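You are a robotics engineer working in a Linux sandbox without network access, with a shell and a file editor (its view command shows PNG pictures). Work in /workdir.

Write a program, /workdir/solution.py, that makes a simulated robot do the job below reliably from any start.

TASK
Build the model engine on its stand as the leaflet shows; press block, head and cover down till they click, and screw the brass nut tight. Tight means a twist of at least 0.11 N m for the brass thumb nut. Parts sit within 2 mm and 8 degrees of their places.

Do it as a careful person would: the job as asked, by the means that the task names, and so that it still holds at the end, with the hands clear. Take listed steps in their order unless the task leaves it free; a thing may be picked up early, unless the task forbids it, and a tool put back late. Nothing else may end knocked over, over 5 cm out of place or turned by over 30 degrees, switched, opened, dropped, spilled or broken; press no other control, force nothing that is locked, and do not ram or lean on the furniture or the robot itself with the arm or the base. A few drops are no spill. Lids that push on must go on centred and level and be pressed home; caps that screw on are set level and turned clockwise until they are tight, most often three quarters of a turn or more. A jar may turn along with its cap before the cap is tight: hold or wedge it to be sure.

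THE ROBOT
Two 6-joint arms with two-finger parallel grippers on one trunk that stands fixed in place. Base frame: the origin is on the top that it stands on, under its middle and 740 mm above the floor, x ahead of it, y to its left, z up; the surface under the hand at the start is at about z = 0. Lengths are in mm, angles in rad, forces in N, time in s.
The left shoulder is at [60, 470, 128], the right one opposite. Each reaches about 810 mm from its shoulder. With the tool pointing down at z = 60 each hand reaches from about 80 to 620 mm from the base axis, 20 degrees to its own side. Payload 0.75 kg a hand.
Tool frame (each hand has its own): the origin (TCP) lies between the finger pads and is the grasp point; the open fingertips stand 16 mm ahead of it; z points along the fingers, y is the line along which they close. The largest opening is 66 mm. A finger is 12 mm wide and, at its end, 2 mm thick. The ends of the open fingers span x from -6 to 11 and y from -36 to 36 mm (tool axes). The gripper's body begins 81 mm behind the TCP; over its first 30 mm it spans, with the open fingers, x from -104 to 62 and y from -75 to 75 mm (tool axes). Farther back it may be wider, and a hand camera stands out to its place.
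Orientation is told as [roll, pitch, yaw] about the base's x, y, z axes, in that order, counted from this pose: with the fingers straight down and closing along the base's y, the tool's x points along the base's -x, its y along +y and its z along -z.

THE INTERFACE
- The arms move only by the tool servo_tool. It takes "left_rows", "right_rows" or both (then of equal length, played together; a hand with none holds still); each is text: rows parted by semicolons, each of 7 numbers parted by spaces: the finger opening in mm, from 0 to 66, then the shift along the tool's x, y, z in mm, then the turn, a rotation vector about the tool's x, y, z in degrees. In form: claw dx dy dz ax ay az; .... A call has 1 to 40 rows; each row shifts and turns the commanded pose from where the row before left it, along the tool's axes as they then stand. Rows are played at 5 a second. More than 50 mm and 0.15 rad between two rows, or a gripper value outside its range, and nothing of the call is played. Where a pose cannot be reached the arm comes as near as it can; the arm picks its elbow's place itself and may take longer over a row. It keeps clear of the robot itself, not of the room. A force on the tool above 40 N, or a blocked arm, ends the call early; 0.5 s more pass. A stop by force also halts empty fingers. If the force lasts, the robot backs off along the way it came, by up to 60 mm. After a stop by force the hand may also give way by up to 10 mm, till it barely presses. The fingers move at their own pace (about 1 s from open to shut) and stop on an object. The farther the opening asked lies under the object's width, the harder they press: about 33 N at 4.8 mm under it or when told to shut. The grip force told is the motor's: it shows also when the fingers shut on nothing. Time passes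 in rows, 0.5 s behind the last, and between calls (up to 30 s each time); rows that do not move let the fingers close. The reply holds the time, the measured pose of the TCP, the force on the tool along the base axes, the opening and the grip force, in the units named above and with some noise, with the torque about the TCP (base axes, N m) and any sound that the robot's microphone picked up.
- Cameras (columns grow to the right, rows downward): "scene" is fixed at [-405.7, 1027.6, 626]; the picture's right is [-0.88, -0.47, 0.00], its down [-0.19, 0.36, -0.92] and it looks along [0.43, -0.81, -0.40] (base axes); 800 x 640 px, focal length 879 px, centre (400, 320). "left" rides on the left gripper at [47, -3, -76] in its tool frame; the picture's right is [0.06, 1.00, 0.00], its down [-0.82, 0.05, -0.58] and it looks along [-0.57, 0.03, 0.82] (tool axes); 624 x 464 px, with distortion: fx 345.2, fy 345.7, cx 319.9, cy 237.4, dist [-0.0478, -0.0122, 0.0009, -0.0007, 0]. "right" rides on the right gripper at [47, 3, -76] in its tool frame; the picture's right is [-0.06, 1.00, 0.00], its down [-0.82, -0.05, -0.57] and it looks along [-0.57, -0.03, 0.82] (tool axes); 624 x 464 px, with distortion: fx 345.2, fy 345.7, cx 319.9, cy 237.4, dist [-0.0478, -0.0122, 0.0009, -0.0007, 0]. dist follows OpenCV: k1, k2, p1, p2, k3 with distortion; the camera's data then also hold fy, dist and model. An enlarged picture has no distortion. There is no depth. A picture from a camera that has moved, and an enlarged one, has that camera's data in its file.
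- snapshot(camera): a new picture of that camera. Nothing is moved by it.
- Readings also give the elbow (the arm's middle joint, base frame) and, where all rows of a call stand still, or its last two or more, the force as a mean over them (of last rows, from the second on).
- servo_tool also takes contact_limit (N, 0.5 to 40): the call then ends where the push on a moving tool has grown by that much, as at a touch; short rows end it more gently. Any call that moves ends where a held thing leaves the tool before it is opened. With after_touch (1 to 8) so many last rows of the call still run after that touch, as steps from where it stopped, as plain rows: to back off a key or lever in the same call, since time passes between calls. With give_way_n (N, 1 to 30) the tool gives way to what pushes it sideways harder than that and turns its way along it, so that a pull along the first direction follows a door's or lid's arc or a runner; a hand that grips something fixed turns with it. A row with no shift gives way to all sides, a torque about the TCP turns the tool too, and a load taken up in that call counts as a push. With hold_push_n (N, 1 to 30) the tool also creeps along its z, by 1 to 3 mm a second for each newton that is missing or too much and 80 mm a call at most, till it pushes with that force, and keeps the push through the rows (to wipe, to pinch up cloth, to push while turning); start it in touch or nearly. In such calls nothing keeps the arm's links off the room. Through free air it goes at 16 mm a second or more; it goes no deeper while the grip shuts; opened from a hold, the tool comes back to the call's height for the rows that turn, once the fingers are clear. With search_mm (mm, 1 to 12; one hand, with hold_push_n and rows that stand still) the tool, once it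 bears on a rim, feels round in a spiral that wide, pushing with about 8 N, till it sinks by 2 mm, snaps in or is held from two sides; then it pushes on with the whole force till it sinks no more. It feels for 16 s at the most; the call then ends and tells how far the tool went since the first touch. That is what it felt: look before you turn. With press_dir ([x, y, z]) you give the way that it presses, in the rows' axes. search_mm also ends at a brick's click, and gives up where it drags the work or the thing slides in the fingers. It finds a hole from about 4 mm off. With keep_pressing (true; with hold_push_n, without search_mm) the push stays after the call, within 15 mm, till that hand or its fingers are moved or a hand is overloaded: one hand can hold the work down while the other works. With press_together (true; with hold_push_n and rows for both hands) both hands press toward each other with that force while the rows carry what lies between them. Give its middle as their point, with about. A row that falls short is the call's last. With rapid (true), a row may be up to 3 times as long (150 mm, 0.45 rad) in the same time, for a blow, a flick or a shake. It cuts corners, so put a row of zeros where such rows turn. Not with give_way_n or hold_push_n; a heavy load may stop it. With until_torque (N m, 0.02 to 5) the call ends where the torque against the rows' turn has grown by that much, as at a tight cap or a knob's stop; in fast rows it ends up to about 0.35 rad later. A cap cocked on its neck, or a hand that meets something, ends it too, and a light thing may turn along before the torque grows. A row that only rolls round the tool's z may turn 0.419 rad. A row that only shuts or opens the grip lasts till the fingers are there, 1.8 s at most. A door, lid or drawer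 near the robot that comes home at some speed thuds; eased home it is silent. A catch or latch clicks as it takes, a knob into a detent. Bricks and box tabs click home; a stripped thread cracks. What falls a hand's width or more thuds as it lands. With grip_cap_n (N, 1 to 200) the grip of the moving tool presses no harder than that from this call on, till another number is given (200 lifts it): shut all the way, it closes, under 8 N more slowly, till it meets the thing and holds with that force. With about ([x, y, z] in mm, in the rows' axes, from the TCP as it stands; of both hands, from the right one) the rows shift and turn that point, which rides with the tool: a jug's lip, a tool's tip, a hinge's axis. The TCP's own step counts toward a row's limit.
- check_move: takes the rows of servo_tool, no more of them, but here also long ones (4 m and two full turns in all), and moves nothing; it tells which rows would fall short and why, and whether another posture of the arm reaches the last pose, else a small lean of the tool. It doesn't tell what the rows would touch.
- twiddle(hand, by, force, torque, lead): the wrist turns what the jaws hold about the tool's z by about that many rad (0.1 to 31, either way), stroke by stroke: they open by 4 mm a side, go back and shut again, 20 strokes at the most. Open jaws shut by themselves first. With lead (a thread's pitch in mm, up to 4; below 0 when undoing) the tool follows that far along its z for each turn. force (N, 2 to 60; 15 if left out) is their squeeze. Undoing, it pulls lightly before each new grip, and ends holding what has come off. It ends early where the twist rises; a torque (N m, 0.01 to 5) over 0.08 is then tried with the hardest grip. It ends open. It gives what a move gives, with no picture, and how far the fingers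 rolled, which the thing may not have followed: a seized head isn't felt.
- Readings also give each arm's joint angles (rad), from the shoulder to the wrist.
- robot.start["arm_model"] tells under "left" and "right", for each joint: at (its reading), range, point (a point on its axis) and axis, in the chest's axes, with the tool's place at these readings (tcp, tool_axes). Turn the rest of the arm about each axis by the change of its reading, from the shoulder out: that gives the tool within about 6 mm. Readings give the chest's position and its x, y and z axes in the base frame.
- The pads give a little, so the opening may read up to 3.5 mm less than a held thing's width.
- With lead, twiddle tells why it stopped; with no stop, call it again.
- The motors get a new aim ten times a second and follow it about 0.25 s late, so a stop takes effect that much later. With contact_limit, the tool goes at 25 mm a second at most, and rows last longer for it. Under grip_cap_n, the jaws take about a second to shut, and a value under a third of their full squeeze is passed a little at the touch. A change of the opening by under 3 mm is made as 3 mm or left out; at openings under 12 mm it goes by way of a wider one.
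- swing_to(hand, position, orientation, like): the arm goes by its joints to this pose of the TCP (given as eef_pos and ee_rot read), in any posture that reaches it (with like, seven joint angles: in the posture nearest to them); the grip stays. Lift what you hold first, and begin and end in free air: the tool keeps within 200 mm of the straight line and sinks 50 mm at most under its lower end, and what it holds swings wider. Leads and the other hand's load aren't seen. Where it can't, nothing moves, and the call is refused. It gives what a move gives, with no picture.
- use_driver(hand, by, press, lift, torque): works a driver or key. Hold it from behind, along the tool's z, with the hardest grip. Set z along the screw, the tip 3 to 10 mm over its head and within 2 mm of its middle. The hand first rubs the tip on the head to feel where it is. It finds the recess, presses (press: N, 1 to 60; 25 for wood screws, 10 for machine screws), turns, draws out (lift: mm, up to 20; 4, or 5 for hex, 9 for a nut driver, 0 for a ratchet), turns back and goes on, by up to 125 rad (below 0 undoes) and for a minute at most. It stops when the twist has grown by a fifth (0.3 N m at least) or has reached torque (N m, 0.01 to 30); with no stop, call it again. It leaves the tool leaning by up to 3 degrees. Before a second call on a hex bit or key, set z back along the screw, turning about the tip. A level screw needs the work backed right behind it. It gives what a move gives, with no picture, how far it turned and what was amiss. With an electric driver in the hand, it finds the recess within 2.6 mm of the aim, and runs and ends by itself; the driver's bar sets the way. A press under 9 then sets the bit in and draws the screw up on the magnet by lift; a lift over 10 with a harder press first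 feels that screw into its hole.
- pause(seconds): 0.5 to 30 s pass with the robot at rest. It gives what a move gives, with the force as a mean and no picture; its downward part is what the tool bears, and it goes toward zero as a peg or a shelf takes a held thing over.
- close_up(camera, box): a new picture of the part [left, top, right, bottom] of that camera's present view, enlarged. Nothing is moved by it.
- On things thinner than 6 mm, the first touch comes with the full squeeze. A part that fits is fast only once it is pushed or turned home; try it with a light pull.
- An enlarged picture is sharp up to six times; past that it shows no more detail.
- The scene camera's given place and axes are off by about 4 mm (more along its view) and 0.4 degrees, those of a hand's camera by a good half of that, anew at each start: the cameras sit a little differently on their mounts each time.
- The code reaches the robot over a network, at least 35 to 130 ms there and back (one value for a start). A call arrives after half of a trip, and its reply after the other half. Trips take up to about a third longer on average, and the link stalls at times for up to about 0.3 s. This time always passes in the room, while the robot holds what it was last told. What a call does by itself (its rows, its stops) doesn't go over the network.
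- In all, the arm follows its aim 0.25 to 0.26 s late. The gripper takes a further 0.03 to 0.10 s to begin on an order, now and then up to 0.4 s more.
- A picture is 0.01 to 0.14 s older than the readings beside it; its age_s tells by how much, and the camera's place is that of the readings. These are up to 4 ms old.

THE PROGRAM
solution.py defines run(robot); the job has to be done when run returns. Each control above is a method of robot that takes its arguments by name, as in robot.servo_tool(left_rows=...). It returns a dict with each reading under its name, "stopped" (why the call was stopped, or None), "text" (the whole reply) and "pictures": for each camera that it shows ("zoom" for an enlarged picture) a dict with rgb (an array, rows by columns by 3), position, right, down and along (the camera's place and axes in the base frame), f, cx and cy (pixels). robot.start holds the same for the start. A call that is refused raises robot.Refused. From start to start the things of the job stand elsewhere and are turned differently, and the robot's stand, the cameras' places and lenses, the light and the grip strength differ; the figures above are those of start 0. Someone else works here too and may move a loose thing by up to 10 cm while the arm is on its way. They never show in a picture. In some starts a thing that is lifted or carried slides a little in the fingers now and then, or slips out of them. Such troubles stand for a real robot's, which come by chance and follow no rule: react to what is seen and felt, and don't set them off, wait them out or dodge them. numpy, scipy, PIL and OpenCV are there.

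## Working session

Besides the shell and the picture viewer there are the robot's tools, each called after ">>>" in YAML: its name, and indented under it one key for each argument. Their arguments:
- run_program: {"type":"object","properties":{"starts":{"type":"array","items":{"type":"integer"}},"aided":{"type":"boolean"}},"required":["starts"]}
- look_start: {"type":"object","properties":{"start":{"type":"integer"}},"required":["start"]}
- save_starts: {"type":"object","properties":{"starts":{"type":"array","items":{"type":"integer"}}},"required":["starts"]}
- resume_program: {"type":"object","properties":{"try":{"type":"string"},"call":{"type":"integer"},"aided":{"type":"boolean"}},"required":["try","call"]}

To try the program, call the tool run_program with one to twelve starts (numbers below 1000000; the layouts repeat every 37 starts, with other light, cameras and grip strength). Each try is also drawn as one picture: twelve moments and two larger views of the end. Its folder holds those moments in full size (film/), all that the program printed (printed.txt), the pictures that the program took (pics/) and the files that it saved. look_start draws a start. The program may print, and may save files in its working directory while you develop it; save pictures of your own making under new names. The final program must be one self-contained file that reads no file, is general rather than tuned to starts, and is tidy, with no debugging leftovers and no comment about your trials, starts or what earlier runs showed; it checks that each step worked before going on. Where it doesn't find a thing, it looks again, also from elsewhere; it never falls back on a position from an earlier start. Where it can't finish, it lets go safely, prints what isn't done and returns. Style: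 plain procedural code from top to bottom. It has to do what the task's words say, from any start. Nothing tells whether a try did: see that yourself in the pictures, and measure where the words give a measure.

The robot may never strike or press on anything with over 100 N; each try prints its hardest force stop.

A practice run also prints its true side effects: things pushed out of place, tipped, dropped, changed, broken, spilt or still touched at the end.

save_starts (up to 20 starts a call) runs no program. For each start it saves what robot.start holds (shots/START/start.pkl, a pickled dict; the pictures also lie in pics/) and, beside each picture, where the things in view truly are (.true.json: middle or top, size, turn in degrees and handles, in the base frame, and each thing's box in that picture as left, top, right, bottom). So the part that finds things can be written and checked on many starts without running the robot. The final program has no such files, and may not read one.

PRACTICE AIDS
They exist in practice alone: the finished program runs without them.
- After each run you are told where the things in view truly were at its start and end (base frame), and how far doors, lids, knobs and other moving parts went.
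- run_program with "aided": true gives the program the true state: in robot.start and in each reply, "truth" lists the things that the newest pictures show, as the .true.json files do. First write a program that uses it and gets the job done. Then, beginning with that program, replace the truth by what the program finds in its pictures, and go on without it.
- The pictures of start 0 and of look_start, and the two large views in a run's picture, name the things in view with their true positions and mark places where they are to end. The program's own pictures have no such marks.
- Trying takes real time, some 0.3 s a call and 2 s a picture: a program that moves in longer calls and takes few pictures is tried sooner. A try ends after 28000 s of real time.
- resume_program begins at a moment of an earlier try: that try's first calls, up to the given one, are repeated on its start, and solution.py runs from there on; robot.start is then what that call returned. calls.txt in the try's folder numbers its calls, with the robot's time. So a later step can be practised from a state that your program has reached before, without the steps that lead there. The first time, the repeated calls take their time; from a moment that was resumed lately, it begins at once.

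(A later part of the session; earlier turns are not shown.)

```bash
cd /workdir && cat src/50_see.py src/60_find.py
```

```text
# ---------------------------------------------------------------------------------------------------------------------
# Looking: colours, and finding the hand's true pose from the mat
# ---------------------------------------------------------------------------------------------------------------------

MAT_COLOUR = np.array([66, 96, 78])
FINGER_EDGES = [((6.53, -0.47, 14.77), (-1.59, -0.43, 14.31)), ((8.5, 2.22, 14.94), (19.32, 17.37, -24.1)),
                ((-1.39, -0.25, 12.69), (-17.6, 3.78, -37.67))]


def mount_camera(arm):
    """Finds how the camera sits on the hand, from the open fingers in its picture."""
    view = arm.eye = make_view(arm.robot.snapshot(camera=arm.hand)["pictures"][arm.hand])
    told = inv(read_pose(arm.reply, arm.hand)) @ view.T
    marks = np.vstack([line(*(np.array(ends) + Y * 33) * (1, s, 1), step=2)[0][1] for ends in FINGER_EDGES for s in SIDES])
    view.T = fit(lambda T: [(moved(view, T), marks)], told, spread(1.6, 0.003), -1).T


def moved(record, T):
    return Record(**{**vars(record), "T": T})


def mask_fingers(view, width):
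    """Clears view.free where the fingers show. The view is posed in the tool's frame."""
    free = np.ones(view.rgb.shape[:2], np.uint8)
    for s in SIDES:
        corners = np.vstack([finger_corners(width, back) for back in range(0, 81, 10)]) * (1, s, 1)
        outline = cv2.convexHull(project(view, corners).astype(np.int32))
        cv2.fillConvexPoly(free, outline, 0)
        cv2.polylines(free, [outline], True, 0, int(view.focal[0] / 60))
    view.free = free.astype(np.float32)
    return view


def hues(rgb):
    """Each pixel's log ratios of red and of blue to green, and its brightness."""
    logs = np.log(rgb + 2)
    return logs[..., 0] - logs[..., 1], logs[..., 2] - logs[..., 1], rgb.max(-1)


def colour_view(view):
    """Tells each pixel's paint, and where the bare mat shows."""
    red, blue, light = hues(cv2.GaussianBlur(view.rgb, (0, 0), 0.7))
    pale = (abs(red - 0.025) < 0.115) & (abs(blue + 0.03) < 0.13)
    rules = [(PLAIN, view.free < 1),
             (BLUE, (blue > 0.12) & (red < -0.1) & (light > 25)),
             (RED, (red > 0.8) & (blue > -0.3) & (light > 25)),
             (DARK, (light < 25) | (pale & (light < 65))),
             (GREY, pale),
             (GREEN, (abs(red + 0.37) < 0.16) & (abs(blue + 0.2) < 0.14)),
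             (WOOD, (abs(red - 0.17) < 0.09) & (abs(blue + 0.34) < 0.14) & (light > 80)),
             (ORANGE, (red > 0.45) & (blue < -0.3)),
             (YELLOW, (blue < -1.2 - 4 * np.maximum(red - 0.2, 0))),
             (BRASS, (blue < -0.56) & (red > -0.05)),
             (BROWN, (red > 0.14) & (light > 35))]
    view.paints = np.select([where for _, where in rules], [paint for paint, _ in rules], PLAIN).astype(np.uint8)
    view.depth = np.full(view.free.shape, 1500, np.float32)
    brush = np.ones((3 + 2 * int(view.focal[0] / 300),) * 2)
    view.mat = cv2.erode(cv2.morphologyEx(np.float32(view.paints == GREEN), cv2.MORPH_CLOSE, brush), np.ones((3, 3)))


def picture(arm, target=None, radius=None):
    """A view from the hand's camera, enlarged round the target if one is given, with the colours evened out."""
    T = tool_pose(arm) @ arm.eye.T
    if target is None:
        view = make_view(arm.robot.snapshot(camera=arm.hand)["pictures"][arm.hand])
    else:
        size = np.array(arm.eye.rgb.shape[1::-1])
        half = size * np.clip(radius * arm.eye.focal[0] / norm(target - T[:3, 3]) / size[1], 0.1, 0.48)
        middle = np.clip(project(moved(arm.eye, T), target), half, size - half)
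        corners = [int(number) for number in (*middle - half, *middle + half)]
        view = make_view(arm.robot.close_up(camera=arm.hand, box=corners)["pictures"]["zoom"])
    view = moved(mask_fingers(moved(view, arm.eye.T), arm.width), T)
    view.screens = body(arm.other)
    red, blue, light = hues(view.rgb)
    green = (abs(red + 0.38) < 0.16) & (abs(blue + 0.22) < 0.2) & (light > 40) & (view.free > 0)
    if target is None and green.mean() > 0.05:
        arm.gain = MAT_COLOUR / np.median(view.rgb[green], axis=0)
    view.rgb = view.rgb * np.float32(arm.gain)
    colour_view(view)
    return view


def outline_fit(view, doubt):
    """A first, rough pose of the camera, at which the green pixels lie on the mat and the wooden ones off it."""
    green, wood = (cv2.morphologyEx((view.paints == paint) * view.free, cv2.MORPH_OPEN, np.ones((3, 3)))
                   for paint in (GREEN, WOOD))
    if green.mean() < 0.02:
        return view.T, doubt
    cv2.fillConvexPoly(wood, cv2.convexHull(cv2.findNonZero(green)), 0)
    pixels = DICE.permutation(cv2.findNonZero(green + wood)[:, 0])[:15000]
    sides = (green - wood)[pixels[:, 1], pixels[:, 0]]
    rays, root = sight(view, pixels) @ view.T[:3, :3], np.linalg.cholesky(doubt)

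    def outside(motion):
        T = nudge(view.T, root @ motion)
        ways = rays @ T[:3, :3].T
        return (abs(T[:2, 3] + ways[:, :2] * T[2, 3] / np.maximum(-ways[:, 2:], 0.05)) - MAT).max(1)

    motion = np.zeros(6)
    for scale in 30, 4:
        motion = least_squares(lambda m: np.r_[np.arctan(np.maximum(sides * outside(m) + 1, 0) / scale), 2 * m], motion,
                               ftol=1e-4, max_nfev=40).x
    rim = abs(outside(motion)) < 5
    J = np.array([outside(motion + 1e-5 * way) - outside(motion) for way in np.eye(6)])[:, rim] / 1e-5
    return nudge(view.T, root @ motion), root @ inv(np.eye(6) + J @ J.T / max(rim.sum(), 1) / 0.7 ** 2) @ root.T


def locate(arm, *views):
    """Finds the tool's true pose from the mat and the engine in the views, and learns the arm's errors from it."""
    kept = np.ones(len(arm.error))
    kept[DRIFT] = 0.96 * np.exp(-norm(arm.q - arm.last_seen) / 1.5)
    arm.error, arm.last_seen = arm.error * kept, arm.q
    arm.doubt = arm.doubt * np.outer(kept, kept) + ERROR_DOUBT * (1 - kept ** 2)
    here = tool_pose(arm)
    H = offset(here, tool_pose(arm, error=arm.error + 1e-5 * np.eye(len(kept)))).T / 1e-5
    doubt = H @ arm.doubt @ H.T
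    fixed = [thing for thing in arm.things if thing.landmark]
    loose = others(arm.things, *fixed)

    def observe(T):
        return [(moved(view, T), marks_in(moved(view, T), fixed, loose)) for view in views]

    T = here @ arm.eye.T
    lever = np.eye(6)
    lever[:3, 3:] = np.cross(T[:3, 3] - here[:3, 3], np.eye(3))
    H, doubt = lever @ H, lever @ doubt @ lever.T
    lost = np.trace(doubt[3:, 3:]) > 0.012 ** 2
    start, window = outline_fit(moved(views[0], T), doubt) if lost else (T, doubt)
    for widening, starts in (1, 160 if lost else 24), (6, 200):
        found = fit(observe, start, widening * window, -1, starts)
        surprise = offset(T, found.T)
        good = found.support > 30 and found.share > 0.47 and surprise @ inv(doubt) @ surprise < 60
        if good:
            break
    if good and lost:
        cells = [shift(*MAT / (16, 7.5) * cell, 0) @ found.T for cell in itertools.product((-1, 0, 1), repeat=2)]
        second, found = sorted((fit(observe, cell, doubt / 100, -1, 0) for cell in cells), key=lambda one: one.support)[-2:]
        good = found.support > second.support + 12
    dbg('locate', arm.hand, good, '%.2f %d' % (found.share, found.support), lost, offset(here, found.T @ inv(arm.eye.T)) * MR, '%.1f' % np.sqrt(surprise @ inv(doubt) @ surprise), widening)
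    if good:
        gain = arm.doubt @ H.T @ inv(doubt)
        for _ in range(4):
            arm.error = arm.error + gain @ offset(tool_pose(arm) @ arm.eye.T, found.T)
        arm.doubt = arm.doubt - gain @ (doubt - found.doubt) @ gain.T + ERROR_DOUBT * (surprise[3:] @ surprise[3:])
    for view in views:
        view.T = tool_pose(arm) @ arm.eye.T
    if arm.held:
        arm.held.T = tool_pose(arm) @ arm.hold
    return good


def leaning(heading, tilt):
    """The tool's orientation, fingers down but for the tilt and closing level."""
    return rot(np.multiply.outer(heading, Z)) @ rot(np.multiply.outer(tilt, Y)) @ DOWN


def outlooks(arm, targets, reach, lowest, tilts=(-0.5, 1.0)):
    """Postures, drawn at random, from which the camera sees a target from that far."""
    R = leaning(DICE.uniform(-np.pi, np.pi, len(targets)), DICE.uniform(*tilts, len(targets)))
    T = pose(R, targets - R @ arm.eye.T[:3, 3] - R @ [-0.33, 0, 0.94] * reach)
    q = posture(arm, T)
    q = q[(leeway(arm, q) > 0.05) & (T[:, 2, 3] > lowest)]
    return q[clearance(arm, q) > 25]


def rows_to(arm, q):
    return np.maximum(strides(forward(arm, np.stack([arm.q + 0 * q, q])))[0], abs(q - arm.q).max(-1) / 0.13)


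def survey(arms, spots, count, reach):
    """Takes so many views, each from where it adds most to what the others show of the spots."""
    views, seen = [], []
    for arm in np.repeat(arms, count // len(arms)):
        q = outlooks(arm, spots[DICE.integers(len(spots), size=1500)], reach, 0.7 * reach)[:400]
        if not len(q):
            continue
        eyes = tool_pose(arm, q) @ arm.eye.T
        rays = spots - eyes[:, None, :3, 3]
        blank = moved(mask_fingers(arm.eye, arm.claw), np.eye(4))
        worth = sample(blank.free, project(blank, apply(inv(eyes), spots))) * np.minimum(reach / norm(rays, axis=-1), 1) ** 2
        for shown, ways in seen:
            worth *= 1 - shown * (0.6 + 0.4 * np.exp(-(angle(unit(rays), ways) / 0.3) ** 2))
        travel(arm, q[np.argmax(worth.sum(1) / (40 + rows_to(arm, q)))])
        view = picture(arm)
        if locate(arm, view):
            views.append(view)
            rays = spots - view.T[:3, 3]
            shown = sample(view.free, project(view, spots)) * ~hidden(spots, view.T[:3, 3], arm.things)
            seen.append((shown * np.minimum(1.1 * reach / norm(rays, axis=1), 1) ** 2, unit(rays)))
    return views


# ---------------------------------------------------------------------------------------------------------------------
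# Finding parts
# ---------------------------------------------------------------------------------------------------------------------

# How much a pixel's colour (columns, PLAIN to DARK) speaks for a paint (rows, PLAIN to STEEL).
LIKES = np.array([[0, 0, 0, 0, 0, 0, 0, 0, 0, 0, 0]] * 4 + [
    [0, -4, -4, -4, 4, -4, -4, -4, -1, -2, 2],
    [0, -4, -4, 1, -4, 4, 2, -4, -4, 0, 1],
    [0, -4, -3, 2, -4, 2, 4, -4, 0, 0, 0],
    [0, -4, -3, -1, -4, -4, -4, 4, 3, -2, -2],
    [0, -3, -2, 0, -4, -4, 0, 3, 4, 0, 0],
    [0, -4, -3, -1, -4, -4, -2, -2, -1, 4, 2],
    [0, -3, -4, 0, -4, -4, -4, -4, -2, 2, 4],
    [0, -3, -3, -1, -2, -2, -2, -2, -1, 4, 3]]) / 4

# For each part: its main paint, and the middle of its main body.
HEARTS = dict(block=(BLUE, 33), cover=(RED, 14), head=(GREY, 12), crank=(DARK, 0), cleaner=(GREY, 0), cam=(BRASS, 72),
              piston=(GREY, 12), nut=(BRASS, 2), boot=(YELLOW, 5))
# The colours of the things that are plain enough for other parts to be made out against them.
BACKDROPS = dict(mat=[], plinth=[BROWN, RED, ORANGE], block=[BLUE], cover=[BROWN, RED, ORANGE])
BEARINGS = unit(DICE.normal(size=(400, 3)))


def showing(form):
    """For each bearing: the area that each skin point shows, and whether its halo point lies beside the outline."""
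    if not hasattr(form, "shows"):
        P, normals, areas = form.skin[:500, :3], form.skin[:500, 3:6], form.skin[:500, 6]
        form.halo = P + normals * (3 + form.radius / 12)
        form.shows = np.maximum(BEARINGS @ normals.T, 0) * areas * [
            pierce(form.solids, P + 0.3 * normals, P + 500 * way, -0.2).min(0) == 1 for way in BEARINGS]
        form.beside = np.array([pierce(form.solids, form.halo - 500 * way, form.halo + 500 * way, 2).min(0) == 1
                                for way in BEARINGS])
    return form


def paints_at(view, P):
    """The colours seen at these points; PLAIN where they are out of sight."""
    x, y = np.moveaxis(np.rint(project(view, P)).astype(int), -1, 0)
    height, width = view.paints.shape
    index = (y * width + x) * ((x >= 0) & (x < width) & (y >= 0) & (y < height))
    return view.paints.ravel()[index] * (index > 0) * ((P - view.T[:3, 3]) @ view.T[:3, 2] < view.depth.ravel()[index])


def without(view, things):
    """The view with the things' depth noted. Backdrops count as bare mat in it, and the other things are blanked."""
    height, width = view.paints.shape
    eye, rays = view.T[:3, 3], 1500 * sight(view, np.mgrid[1:width:3, 1:height:3].T)
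    view = moved(view, view.T)
    for thing in [*things, *view.screens]:
        if thing.kind != "room":
            share = open_share(eye + rays, eye, [thing], 0 if thing.kind == "mat" else 2)
            depth = np.where(share < 1, share * (rays @ view.T[:3, 2]), 1500).reshape(-1, (width + 1) // 3)
            depth = cv2.resize(np.float32(depth), (width, height), interpolation=cv2.INTER_NEAREST)
            view.depth = np.minimum(view.depth, depth + 2)
            own = np.isin(view.paints, BACKDROPS.get(thing.kind, range(BROWN, STEEL))) & (depth < 1500)
            view.paints = np.where(own, GREEN if thing.kind in BACKDROPS else PLAIN, view.paints)
    return view


def likeness(kind, poses, views, count=500):
    """How well each pose accounts for the colours in the views, 1 at best; and how much of the part shows at all."""
    form = showing(SHAPES[kind])
    P, halo = apply(poses, form.skin[:count, :3]), apply(poses, form.halo[:count])
    normals, paints = form.skin[:count, 3:6], form.skin[:count, 7].astype(int)
    liked, shown = np.zeros((2, len(poses)))
    for view in views:
        way = unit(view.T[:3, 3] - poses[:, :3, 3])
        sharpness = np.minimum(1.2 * view.focal[0] / norm(view.T[:3, 3] - poses[:, :3, 3], axis=1), 1.5) ** 3
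        bearing = np.einsum("ni,nij->nj", way, poses[:, :3, :3])
        nearest = np.argmax(bearing @ BEARINGS.T, 1)
        mirrors_ground = (paints == STEEL) & (2 * (bearing @ normals.T) * (poses[:, 2, :3] @ normals.T) < way[:, 2:])
        areas = form.shows[nearest, :count] * np.where(mirrors_ground, 0.1, 1) * sharpness[:, None]
        beside = form.beside[nearest, :count]
        seen, around = np.zeros((2, *areas.shape), int)
        seen[areas > 0], around[beside] = paints_at(view, P[areas > 0]), paints_at(view, halo[beside])
        spill = np.sum(LIKES[HEARTS[kind][0], around] > 0.4, 1) / (beside.sum(1) + 1)
        liked += np.sum(areas * LIKES[paints, seen], 1) - 0.7 * spill * np.sum(areas * (seen > 0), 1)
        shown += np.sum(areas * (seen > 0), 1)
    buried = P[..., 2] + 2 < np.where((abs(P[..., 0]) < MAT[0]) & (abs(P[..., 1]) < MAT[1]), 0, TABLE)
    return liked / (shown + form.shows[:, :count].sum(1).mean()) - buried.mean(1), shown


def part_gaps(kind, poses, things, count=300):
    """For each thing and each pose, the gap between it and the part."""
    skin = apply(poses, SHAPES[kind].skin[:count, :3])
    return gaps(skin, np.zeros(skin.shape[1]), things)


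BOXES = ("block", "head", "cover")


def restings(kind, places):
    """Poses, drawn at random, in which the part might rest with its heart near one of the places."""
    count = len(places)
    R = rot(DICE.normal(0, 0.1, (count, 3))) @ rot(DICE.uniform(0, 2 * np.pi, (count, 1)) * Z)
    rolls = DICE.choice([1] if kind in ("crank", "cam") else [0, 0, 0, 0.5, 1, 1, 2, 3], (count, 1))
    return pose(R @ rot(rolls * np.pi / 2 * X), places) @ shift(0, 0, -HEARTS[kind][1])


def lookalikes(kind, T):
    """The pose, and those that might be taken for it."""
    heart = shift(0, 0, HEARTS[kind][1])
    if kind in BOXES:
        turns = [turn(Z * np.pi * j) @ turn(X * np.pi * k / 2) for j in (0, 1) for k in range(0, 4, 2 - (kind == "block"))]
    else:
        turns = [np.eye(4), turn(X * np.pi)][:1 + (kind != "cam")]
    poses = T @ heart @ np.array(turns) @ inv(heart)
    if kind == "crank":
        poses = np.vstack([poses @ shift(0, 0, along) for along in (0, -4.5, 4.5, -14, 14)])
    if kind in ("piston", "boot"):
        axes = np.array([Z, -Z, *[rot(Z * k * np.pi / 7) @ unit(X + k % 2 * Z) for k in range(14)]])
        poses = np.vstack([poses[:1], pose(swing(Z, axes), point(T, heart[:3, 3])) @ inv(heart)])
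    return poses


def colour_fit(kind, T, views, doubt, rounds):
    heart = shift(0, 0, HEARTS[kind][1])
    return climb(lambda at: likeness(kind, at @ inv(heart), views, 160)[0], T @ heart, doubt, rounds, 54) @ inv(heart)


def refine(kind, poses, views, things):
    """Improves the poses by their colours and the better ones by their edges, and gives the best."""
    radius = SHAPES[kind].radius
    doubt = spread(1.5 + radius / 30, min(0.3, 6 / radius))
    views = sorted(views, key=lambda view: -likeness(kind, poses, [view], 60)[1].sum() * view.focal[0]
                   / norm(view.T[:3, 3] - poses[0, :3, 3]))[:5]
    poses = np.array([*poses, *[colour_fit(kind, T, views, doubt, 4) for T in poses]])
    matches = likeness(kind, poses, views)[0]
    results = [fit_thing(kind, T, views, doubt / 2, things, 32) for T in poses[matches >= matches.max() - 0.15]]
    for found in results:
        found.match = max(likeness(kind, found.T[None], views)[0][0], 0)
        afloat = max(part_gaps(kind, found.T[None], things).min(), 0)
        found.worth = found.match * found.share / (1 + (afloat / 6) ** 2)
    return max(results, key=lambda found: found.worth * found.support)


def votes(views, places, paint):
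    seen = np.array([paints_at(view, places) for view in views])
    return LIKES[paint, seen].sum(0) / (np.sum(seen > 0, 0) + 1)


def sightings(kind, views, things, places):
    """Poses near any of the places at which the colours suggest a part of this kind."""
    paint, heart, radius = HEARTS[kind][0], Z * HEARTS[kind][1], SHAPES[kind].radius
    places = places[votes(views, places, paint) > 0.4]
    circle = rot(np.arange(12)[:, None] * np.pi / 6 * Z) @ X * (radius + 8)
    places = places[votes(views, places[:, None] + circle, paint).clip(0).mean(1) < 0.25]
    if not len(places):
        return []
    _, cell, crowd = np.unique(places[:, :2] // 20, axis=0, return_inverse=True, return_counts=True)
    odds = votes(views, places, paint) ** 3 / (crowd[cell] + 3)
    poses = restings(kind, DICE.normal(DICE.choice(places, 8000, p=odds / odds.sum()), 2 + 3 * (kind == "piston")))
    poses = poses[np.argsort(-likeness(kind, poses, views, 50)[0])[:600]]
    solid = [thing for thing in things if thing.kind != "mat"]
    scores = likeness(kind, poses, views, 200)[0] * (part_gaps(kind, poses, solid, 40).min(0) > -8)
    seeds = []
    while len(seeds) < 6 and scores.max() > 0.05:
        T = poses[scores.argmax()]
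        scores[norm(point(poses, heart) - point(T, heart), axis=1) < min(radius, 25)] = 0
        seeds.append(colour_fit(kind, T, views, spread(3 if kind == "cam" else radius / 7, min(0.3, 10 / radius)), 7))
    return seeds


def find(kind, views, things, seeds):
    """The likeliest pose of the part that any of the seeds leads to."""
    if not seeds:
        return Record(T=np.eye(4), worth=0.0, match=0.0, share=0.0)
    scores = likeness(kind, np.array(seeds), views)[0]
    best = max((refine(kind, T[None], views, things) for T in np.array(seeds)[scores >= scores.max() - 0.2]),
               key=lambda found: found.worth)
    for _ in range(3):
        before, best = best, refine(kind, lookalikes(kind, best.T), views, things)
        if best.worth < 1.15 * before.worth:
            break
    return best


def find_leaflet(leaflet, views):
    guesses = [shift(x, 0, 0) @ leaflet.T for x in range(-75, 76, 15)]
    fits = [fit_thing("leaflet", T, views, spread((7, 6, 0.3), (0.002, 0.002, 0.025))) for T in guesses]
    leaflet.T = max(fits, key=lambda found: found.support * found.share).T
```

```bash
cd /workdir && cat src/70_plan.py src/75_look.py
```

```text
# ---------------------------------------------------------------------------------------------------------------------
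# Choosing a grip that suits both where a part lies and where it is to go
# ---------------------------------------------------------------------------------------------------------------------

PAD, TIP = np.array([2.5, 0, 10]), np.array([2.5, 0, 15.3])
FLAT, ALONG = np.eye(4), turn(Y * np.pi / 2)


def grips(spot, width, leans, cost=0.0, headings=(0,)):
    """Tool poses with the pads at a spot of the part, leaning from its axis by any angle between the two (degrees).

    What is thin may also be taken with the very tips.
    """
    angles = np.radians(np.linspace(*leans, 1 + round((leans[1] - leans[0]) / 11)))
    turns = [leaning(heading, lean) for heading in headings for lean in np.unique([angles, -angles])]
    return [Record(tool=pose(R, spot - R @ (PAD + Z * back)), width=width, cost=cost + back / 2)
            for R in turns for back in ((0, 2.5) if width < 20 else (0,))]


def box_grips(places, height):
    return [grip for x in places for grip in grips((x, 0, height), 54, (0, 44), abs(x) / 20, (0, np.pi))]


def shaft_grips(width, balance, places):
    return [grip for z in places for grip in grips((0, 0, z), width, (57, 123), abs(z - balance) / 10)]


GRIPS = dict(
    crank=shaft_grips(27, -12, (-34.5, -21.5, -6.5, 6.5, 21.5)),
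    block=box_grips((-35, 0, 35), 52),
    piston=grips((0, 0, 17), 23, (0, 77)) + grips((0, 0, 11), 23, (90, 170)) + grips((0, 0, -17), 10, (90, 180), 2),
    head=box_grips((-33, 33), 14),
    cam=shaft_grips(10, 14, (-14, 14, 42)),
    cover=box_grips((-35, 0, 35), 17),
    boot=grips((0, 0, 6), 14, (0, 77)) + grips((0, 0, 3), 14, (90, 170)) + grips((0, 0, -9.5), 8, (90, 180), 3),
    cleaner=grips((0, 0, 1.5), 50, (0, 110)),
    nut=grips((0, 0, 2.5), 26, (0, 99)) + grips((0, 0, -0.5), 26, (110, 176)))

# entry: how high over its seat a part first meets the engine. drop: how high over it the part is let go.
# feet: its points that have to find their places. rests: how it may be set down on the mat.
PINS = [(-61, -19, 0), (61, -19, 0)]
FITS = dict(
    crank=Record(entry=14, drop=0, feet=[(0, 0, -61), (0, 0, 61)], rests=[ALONG]),
    block=Record(entry=10, drop=0, feet=PINS, rests=[FLAT]),
    piston=Record(entry=23, drop=17, feet=[(0, 0, 1)], rests=[ALONG]),
    head=Record(entry=10, drop=0, feet=PINS, rests=[FLAT]),
    cam=Record(entry=12, drop=0, feet=[(0, 0, -55), (0, 0, 55)], rests=[ALONG]),
    cover=Record(entry=16, drop=0, feet=PINS, rests=[FLAT]),
    boot=Record(entry=11, drop=0, feet=[(0, 0, -12)], rests=[ALONG]),
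    cleaner=Record(entry=28, drop=1, feet=[(0, 0, -7)], rests=[FLAT]),
    nut=Record(entry=14, drop=5, feet=[(0, 0, -6)], rests=[FLAT, ALONG]))


def level(kind, T):
    """The pose of a round part, spun so that its y axis is level. The cleaner is the same either way up."""
    if kind in BOXES:
        return T
    axis = -T[:3, 2] if kind == "cleaner" and T[2, 2] < 0 else T[:3, 2]
    return pose(rot(Z * np.arctan2(axis[1], axis[0])) @ rot(Y * angle(axis, Z)), T[:3, 3])


def spins(kind, T):
    """The poses that come to the same thing for this part."""
    return level(kind, T) @ turn(np.arange(1 if kind in BOXES else 32)[:, None] * np.pi / 16 * Z)


def strain(arm, tools, width, things):
    """How hard it is to work at each tool pose and to get away from it: for the joints, and for want of room."""
    poses = tools.reshape(-1, 4, 4)
    costs = np.full(len(poses), np.inf)
    index = np.flatnonzero(poses[:, 2, 2] < -0.25)
    if len(index):
        T = poses[index]
        q = posture(arm, np.stack([T, T @ shift(0, 0, -15), T @ shift(0, 0, -40), shift(0, 0, 50) @ T]))
        slack = np.where(np.ptp(q, axis=0).max(-1) < 0.7, leeway(arm, q).min(0), -1)
        able = slack > 0
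        if able.any():
            room = np.array([hand_gaps(arm, stage[able], min(width, 66), things) for stage in q]).min((0, 1))
            costs[index[able]] = (0.1 / (slack[able] + 0.03) + 2 * (1 + T[able, 2, 2])
                                  + 2 * np.exp(-room / 6) + 8 * np.exp(np.minimum(-room, 50)))
    return costs.reshape(tools.shape[:-2])


def efforts(arms, kind, T, spare, things):
    """For each arm and grip: the least strain of holding the part at this pose, and the tool's pose for it."""
    widths = np.array([grip.width for grip in GRIPS[kind]])
    tools = spins(kind, T) @ np.array([[grip.tool] for grip in GRIPS[kind]])
    costs = np.zeros((len(arms), *tools.shape[:2]))
    for (table, arm), width in itertools.product(zip(costs, arms), set(widths)):
        table[widths == width] = strain(arm, tools[widths == width], width + 2 * spare, things)
    return costs.min(2), tools[np.arange(len(tools)), costs.argmin(2)]


def clear_places(thing, things, rests, count):
    """Poses, turned every which way, in which the part could be set down on a free patch of the mat nearby."""
    form, places = SHAPES[thing.kind], []
    standing = [one for one in others(things, thing) if one.kind != "room"]
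    for k in range(count):
        T = turn(Z * 2.4 * k) @ rests[k % len(rests)]
        skin = apply(T, form.skin[:, :3])
        spots = DICE.uniform(-MAT + 15 - skin.min(0)[:2], MAT - 15 - skin.max(0)[:2], (400, 2))
        poses = pose(p=np.c_[spots, np.full(400, -skin[:, 2].min())]) @ T
        room = part_gaps(thing.kind, poses, standing, 120).min(0)
        best = np.argmax(room - norm(spots - thing.T[:2, 3], axis=1) / 25)
        if room[best] > 3:
            places.append(poses[best])
    return places


def plan(arms, thing, goal, rests=()):
    """The best way to take the part to the goal, or else to one of the rests, from where it can be taken on."""
    kind, things, spares = thing.kind, others(arms[0].things, thing), (6, 3.5)
    takes, tools = zip(*[efforts(arms, kind, thing.T, spare, things) for spare in spares])
    takes = np.array(takes) + [grip.cost for grip in GRIPS[kind]] + 8 / np.reshape(spares, (2, 1, 1))
    puts = [np.inf + takes[0] if goal is None else efforts(arms, kind, shift(0, 0, FITS[kind].drop) @ goal, 2, things)[0]]
    for rest in rests:
        between = efforts(arms, kind, rest, 6, things)[0]
        puts.append(between + 4 + min((between + puts[0]).min(), 25))
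    costs = np.array(puts)[:, None] + takes
    option, spare, side, k = np.unravel_index(costs.argmin(), costs.shape)
    width = GRIPS[kind][k].width
    return Record(cost=costs.min(), arm=arms[side], take=tools[spare][side, k], width=width,
                  opening=width + 2 * spares[spare], rest=[None, *rests][option])


# ---------------------------------------------------------------------------------------------------------------------
# Keeping track of where everything is. A landmark is a thing whose pose is settled; a seat, a pose on the sump.
# ---------------------------------------------------------------------------------------------------------------------

STEPS = [("crank", ALONG), ("block", FLAT), *[("piston", shift(x, 0, 42)) for x in BORES], ("head", shift(0, 0, 66)),
         *[("cam", shift(0, y, 99) @ ALONG) for y in (14, -14)], ("cover", shift(0, 0, 90)),
         *[("boot", shift(x, 0, 120.4)) for x in BORES], ("cleaner", shift(0, 58, 103)), ("nut", shift(0, 58, 116.5))]
WORKSPACE = np.array([(-490, -330), (490, 270)])


def make_thing(kind, T, landmark=False, seat=None):
    return Record(kind=kind, T=T, landmark=landmark, seat=seat, astray=False)


def centre(thing):
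    return point(thing.T, SHAPES[thing.kind].middle)


def loose(things, kind=None):
    return [thing for thing in things if thing.kind in HEARTS and not thing.landmark and kind in (None, thing.kind)]


def engine(things):
    """The stand and the parts that are home on it."""
    return [thing for thing in things if thing.landmark and thing.seat is not None]


def on_engine(things, seat):
    return engine(things)[0].T @ seat


def track_engine(things, views):
    """Finds anew where the engine stands, for it may slide on the mat."""
    parts = engine(things)

    def observe(T):
        shown = [moved(part, T @ part.seat) for part in parts]
        return [(view, marks_in(view, shown, others(things, *parts))) for view in views]

    for reach in 2, 12:
        found = fit(observe, parts[0].T, spread((reach, reach, 0.01), (1e-5, 1e-5, reach / 150)))
        dbg('engine %.2f %d' % (found.share, found.support), offset(SUMP, found.T)[[0, 1, 5]] * [1, 1, 1000])
        if found.share > 0.45 and found.support > 50:
            for part in parts:
                part.T = found.T @ part.seat
            return


def note_strays(things, views):
    """Marks the loose parts that the views do not show where they were."""
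    for thing in loose(things):
        if thing.seat is None and likeness(thing.kind, thing.T[None], views)[0][0] < -0.15:
            clear = [without(view, others(things, thing)) for view in views]
            thing.astray = likeness(thing.kind, thing.T[None], clear)[0][0] < -0.15
            dbg('stray?', thing.kind, thing.T[:3, 3], thing.astray)


def take_stock(things, views, low, high):
    """Strikes out the strays, and finds the missing parts between the two corners."""
    note_strays(things, views)
    things[:] = [thing for thing in things if not thing.astray]
    views = [without(view, things) for view in views]
    atop = apply(on_engine(things, FLAT), DICE.uniform((-75, -35, 0), (75, 85, 135), (8000, 3)))
    places = np.vstack([DICE.uniform((*low, -6), (*high, 55), (150000, 3)), atop])
    room = gaps(places[:, None], np.zeros(1), things, 60.0).min(0)
    places = places[(room > 2) & (room < 56)]
    for kind in HEARTS if views else ():
        wanted, untried = sum(step[0] == kind for step in STEPS), places
        for _ in range(wanted + 2):
            if sum(thing.kind == kind for thing in things) < wanted:
                found = find(kind, views, things, sightings(kind, views, things, untried))
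                dbg('stock', kind, found.T[:3, 3], np.array([found.worth, found.match, found.share]))
                if found.worth > 0.1 and found.share > 0.3:
                    things.append(make_thing(kind, found.T))
                    views = [without(view, things[-1:]) for view in views]
                elif kind == "piston":
                    untried = untried[norm(untried - found.T[:3, 3], axis=1) > 20]


def floor_spots(things, low, high):
    spots = DICE.uniform((*low, 5), (*high, 5), (400, 3))
    return spots[~hidden(spots, np.array([0, -60, 500]), [one for one in things if one.kind not in HEARTS])]


def search(arms, near=None):
    """Looks for the parts anew: round one place, or all over the table."""
    things = arms[0].things
    if near is None:
        spots = np.vstack([floor_spots(things, *WORKSPACE), floor_spots(things, -MAT - 40, MAT + 40)])
        take_stock(things, survey(arms, spots, 14, 320), *WORKSPACE)
    else:
        corners = np.clip(near[:2] + [[-150], [150]], *WORKSPACE)
        lookers = arms if abs(near[0]) < 110 else [arms[int(near[0] > 0)]]
        take_stock(things, survey(lookers, floor_spots(things, *corners), 6, 300), *corners)


def get_bearings(robot):
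    """Sets up both arms, and finds the mat, the leaflet, the stand and the parts."""
    trunk, leaflet = make_thing("robot", ROUGH_BASE), make_thing("leaflet", shift(0, 175, TABLE))
    things = [make_thing("room", FLAT), trunk, leaflet, make_thing("mat", FLAT, True),
              make_thing("plinth", SUMP, True, FLAT), make_thing("sump", SUMP, True, FLAT)]
    arms = [make_arm(robot, hand, things) for hand in ("left", "right")]
    for arm, other in zip(arms, arms[::-1]):
        arm.other = other
        mount_camera(arm)
    inner = floor_spots(things, -MAT - 40, MAT + 40)
    views = survey(arms, inner, 4, 400)
    trunk.T = shift(*np.mean([arm.error[:3] for arm in arms], 0)) @ ROUGH_BASE
    views += survey(arms[::-1], np.vstack([inner, floor_spots(things, *WORKSPACE)]), 10, 340)
    find_leaflet(leaflet, views)
    track_engine(things, views)
    take_stock(things, views, *WORKSPACE)
    return arms


def mat_in_view(arm, q):
    """How well the camera would see the mat from each posture, 1 at best."""
    eyes = tool_pose(arm, q) @ arm.eye.T
    rays = sight(moved(arm.eye, np.eye(4)), np.mgrid[30:624:80, 20:150:60].T) @ np.swapaxes(eyes[:, :3, :3], 1, 2)
    ground = eyes[:, None, :2, 3] + rays[..., :2] * eyes[:, None, 2:3, 3] / np.maximum(-rays[..., 2:], 0.01)
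    return np.minimum(2 * (abs(ground) < MAT).all(-1).mean(1), 1)


def prospects(arm, q, thing, screens):
    """How good a look at the part each posture gives, and the way from the part to the camera."""
    skin = apply(thing.T, SHAPES[thing.kind].skin[:30, :3])
    eyes = (tool_pose(arm, q) @ arm.eye.T)[:, :3, 3]
    shown = np.array([1 - hidden(skin, eye, screens).mean() for eye in eyes])
    return 2 * shown / (shown.max() + 0.01) + mat_in_view(arm, q) - rows_to(arm, q) / 60, unit(eyes - centre(thing))


def look_at(arm, thing):
    """A wide and an enlarged view of the part from where the hand is, once the hand's true pose is known."""
    wide = picture(arm)
    located = locate(arm, wide)
    close = picture(arm, centre(thing), 1.15 * SHAPES[thing.kind].radius + 10)
    return Record(located=located, wide=wide, close=without(close, others(arm.things, thing)))


def look_round(arm, thing):
    """Enlarged views of the part from two sides. The wide ones serve to check on all the rest."""
    looks = []
    for _ in range(2):
        q = outlooks(arm, np.tile(centre(thing), (600, 1)), 190 + SHAPES[thing.kind].radius, 90)[:60]
        if not len(q):
            raise Setback(f"the {arm.hand} camera cannot get at the {thing.kind}")
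        worth, ways = prospects(arm, q, thing, others(arm.things, thing))
        worth += sum(np.minimum(angle(ways, unit(look.wide.T[:3, 3] - centre(thing))), 0.9) for look in looks)
        travel(arm, q[np.argmax(worth + np.minimum(angle(ways, Z), 0.7))])
        looks.append(look_at(arm, thing))
    wide = [look.wide for look in looks if look.located]
    note_strays(others(arm.things, thing), wide)
    if thing.seat is not None:
        track_engine(arm.things, wide)
    return [look.close for look in looks]


def examine(arms, thing):
    """Finds a loose part anew, from close by."""
    thing.astray, things = True, others(arms[0].things, thing)
    views = look_round(arms[int(centre(thing)[0] > 0)], thing)
    places = DICE.normal(point(thing.T, Z * HEARTS[thing.kind][1]), 12, (4000, 3))
    found = find(thing.kind, views, things, [thing.T, *sightings(thing.kind, views, things, places)])
    dbg('examine', thing.kind, np.array([found.match, found.share, found.support, found.T[2, 2]]), found.T[:3, 3], offset(thing.T, found.T)[:3])
    show('ex', views, moved(thing, found.T))
    if found.match < 0.15 or found.share < 0.33 or found.share + found.match / 2 < 0.55:
        raise Setback(f"the {thing.kind} is not where it was")
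    thing.T, thing.astray = found.T, False


def refit(thing, guesses, pivot, doubt, views, things):
    """Fits the part to the edges in the views from each guess at its pose, turning it about the pivot (its own frame)."""
    heart, screens = shift(*pivot), others(things, thing)

    def observe(T):
        return [(view, marks_in(view, [moved(thing, T @ inv(heart))], screens)) for view in views]

    found = max((fit(observe, T @ heart, doubt, starts=48) for T in guesses), key=lambda one: one.support * one.share)
    found.T = found.T @ inv(heart)
    dbg('refit', thing.kind, len(views), '%.2f %d' % (found.share, found.support), offset(thing.T @ heart, found.T @ heart) * MR)
    show('fit', views, moved(thing, found.T))
    return found
```

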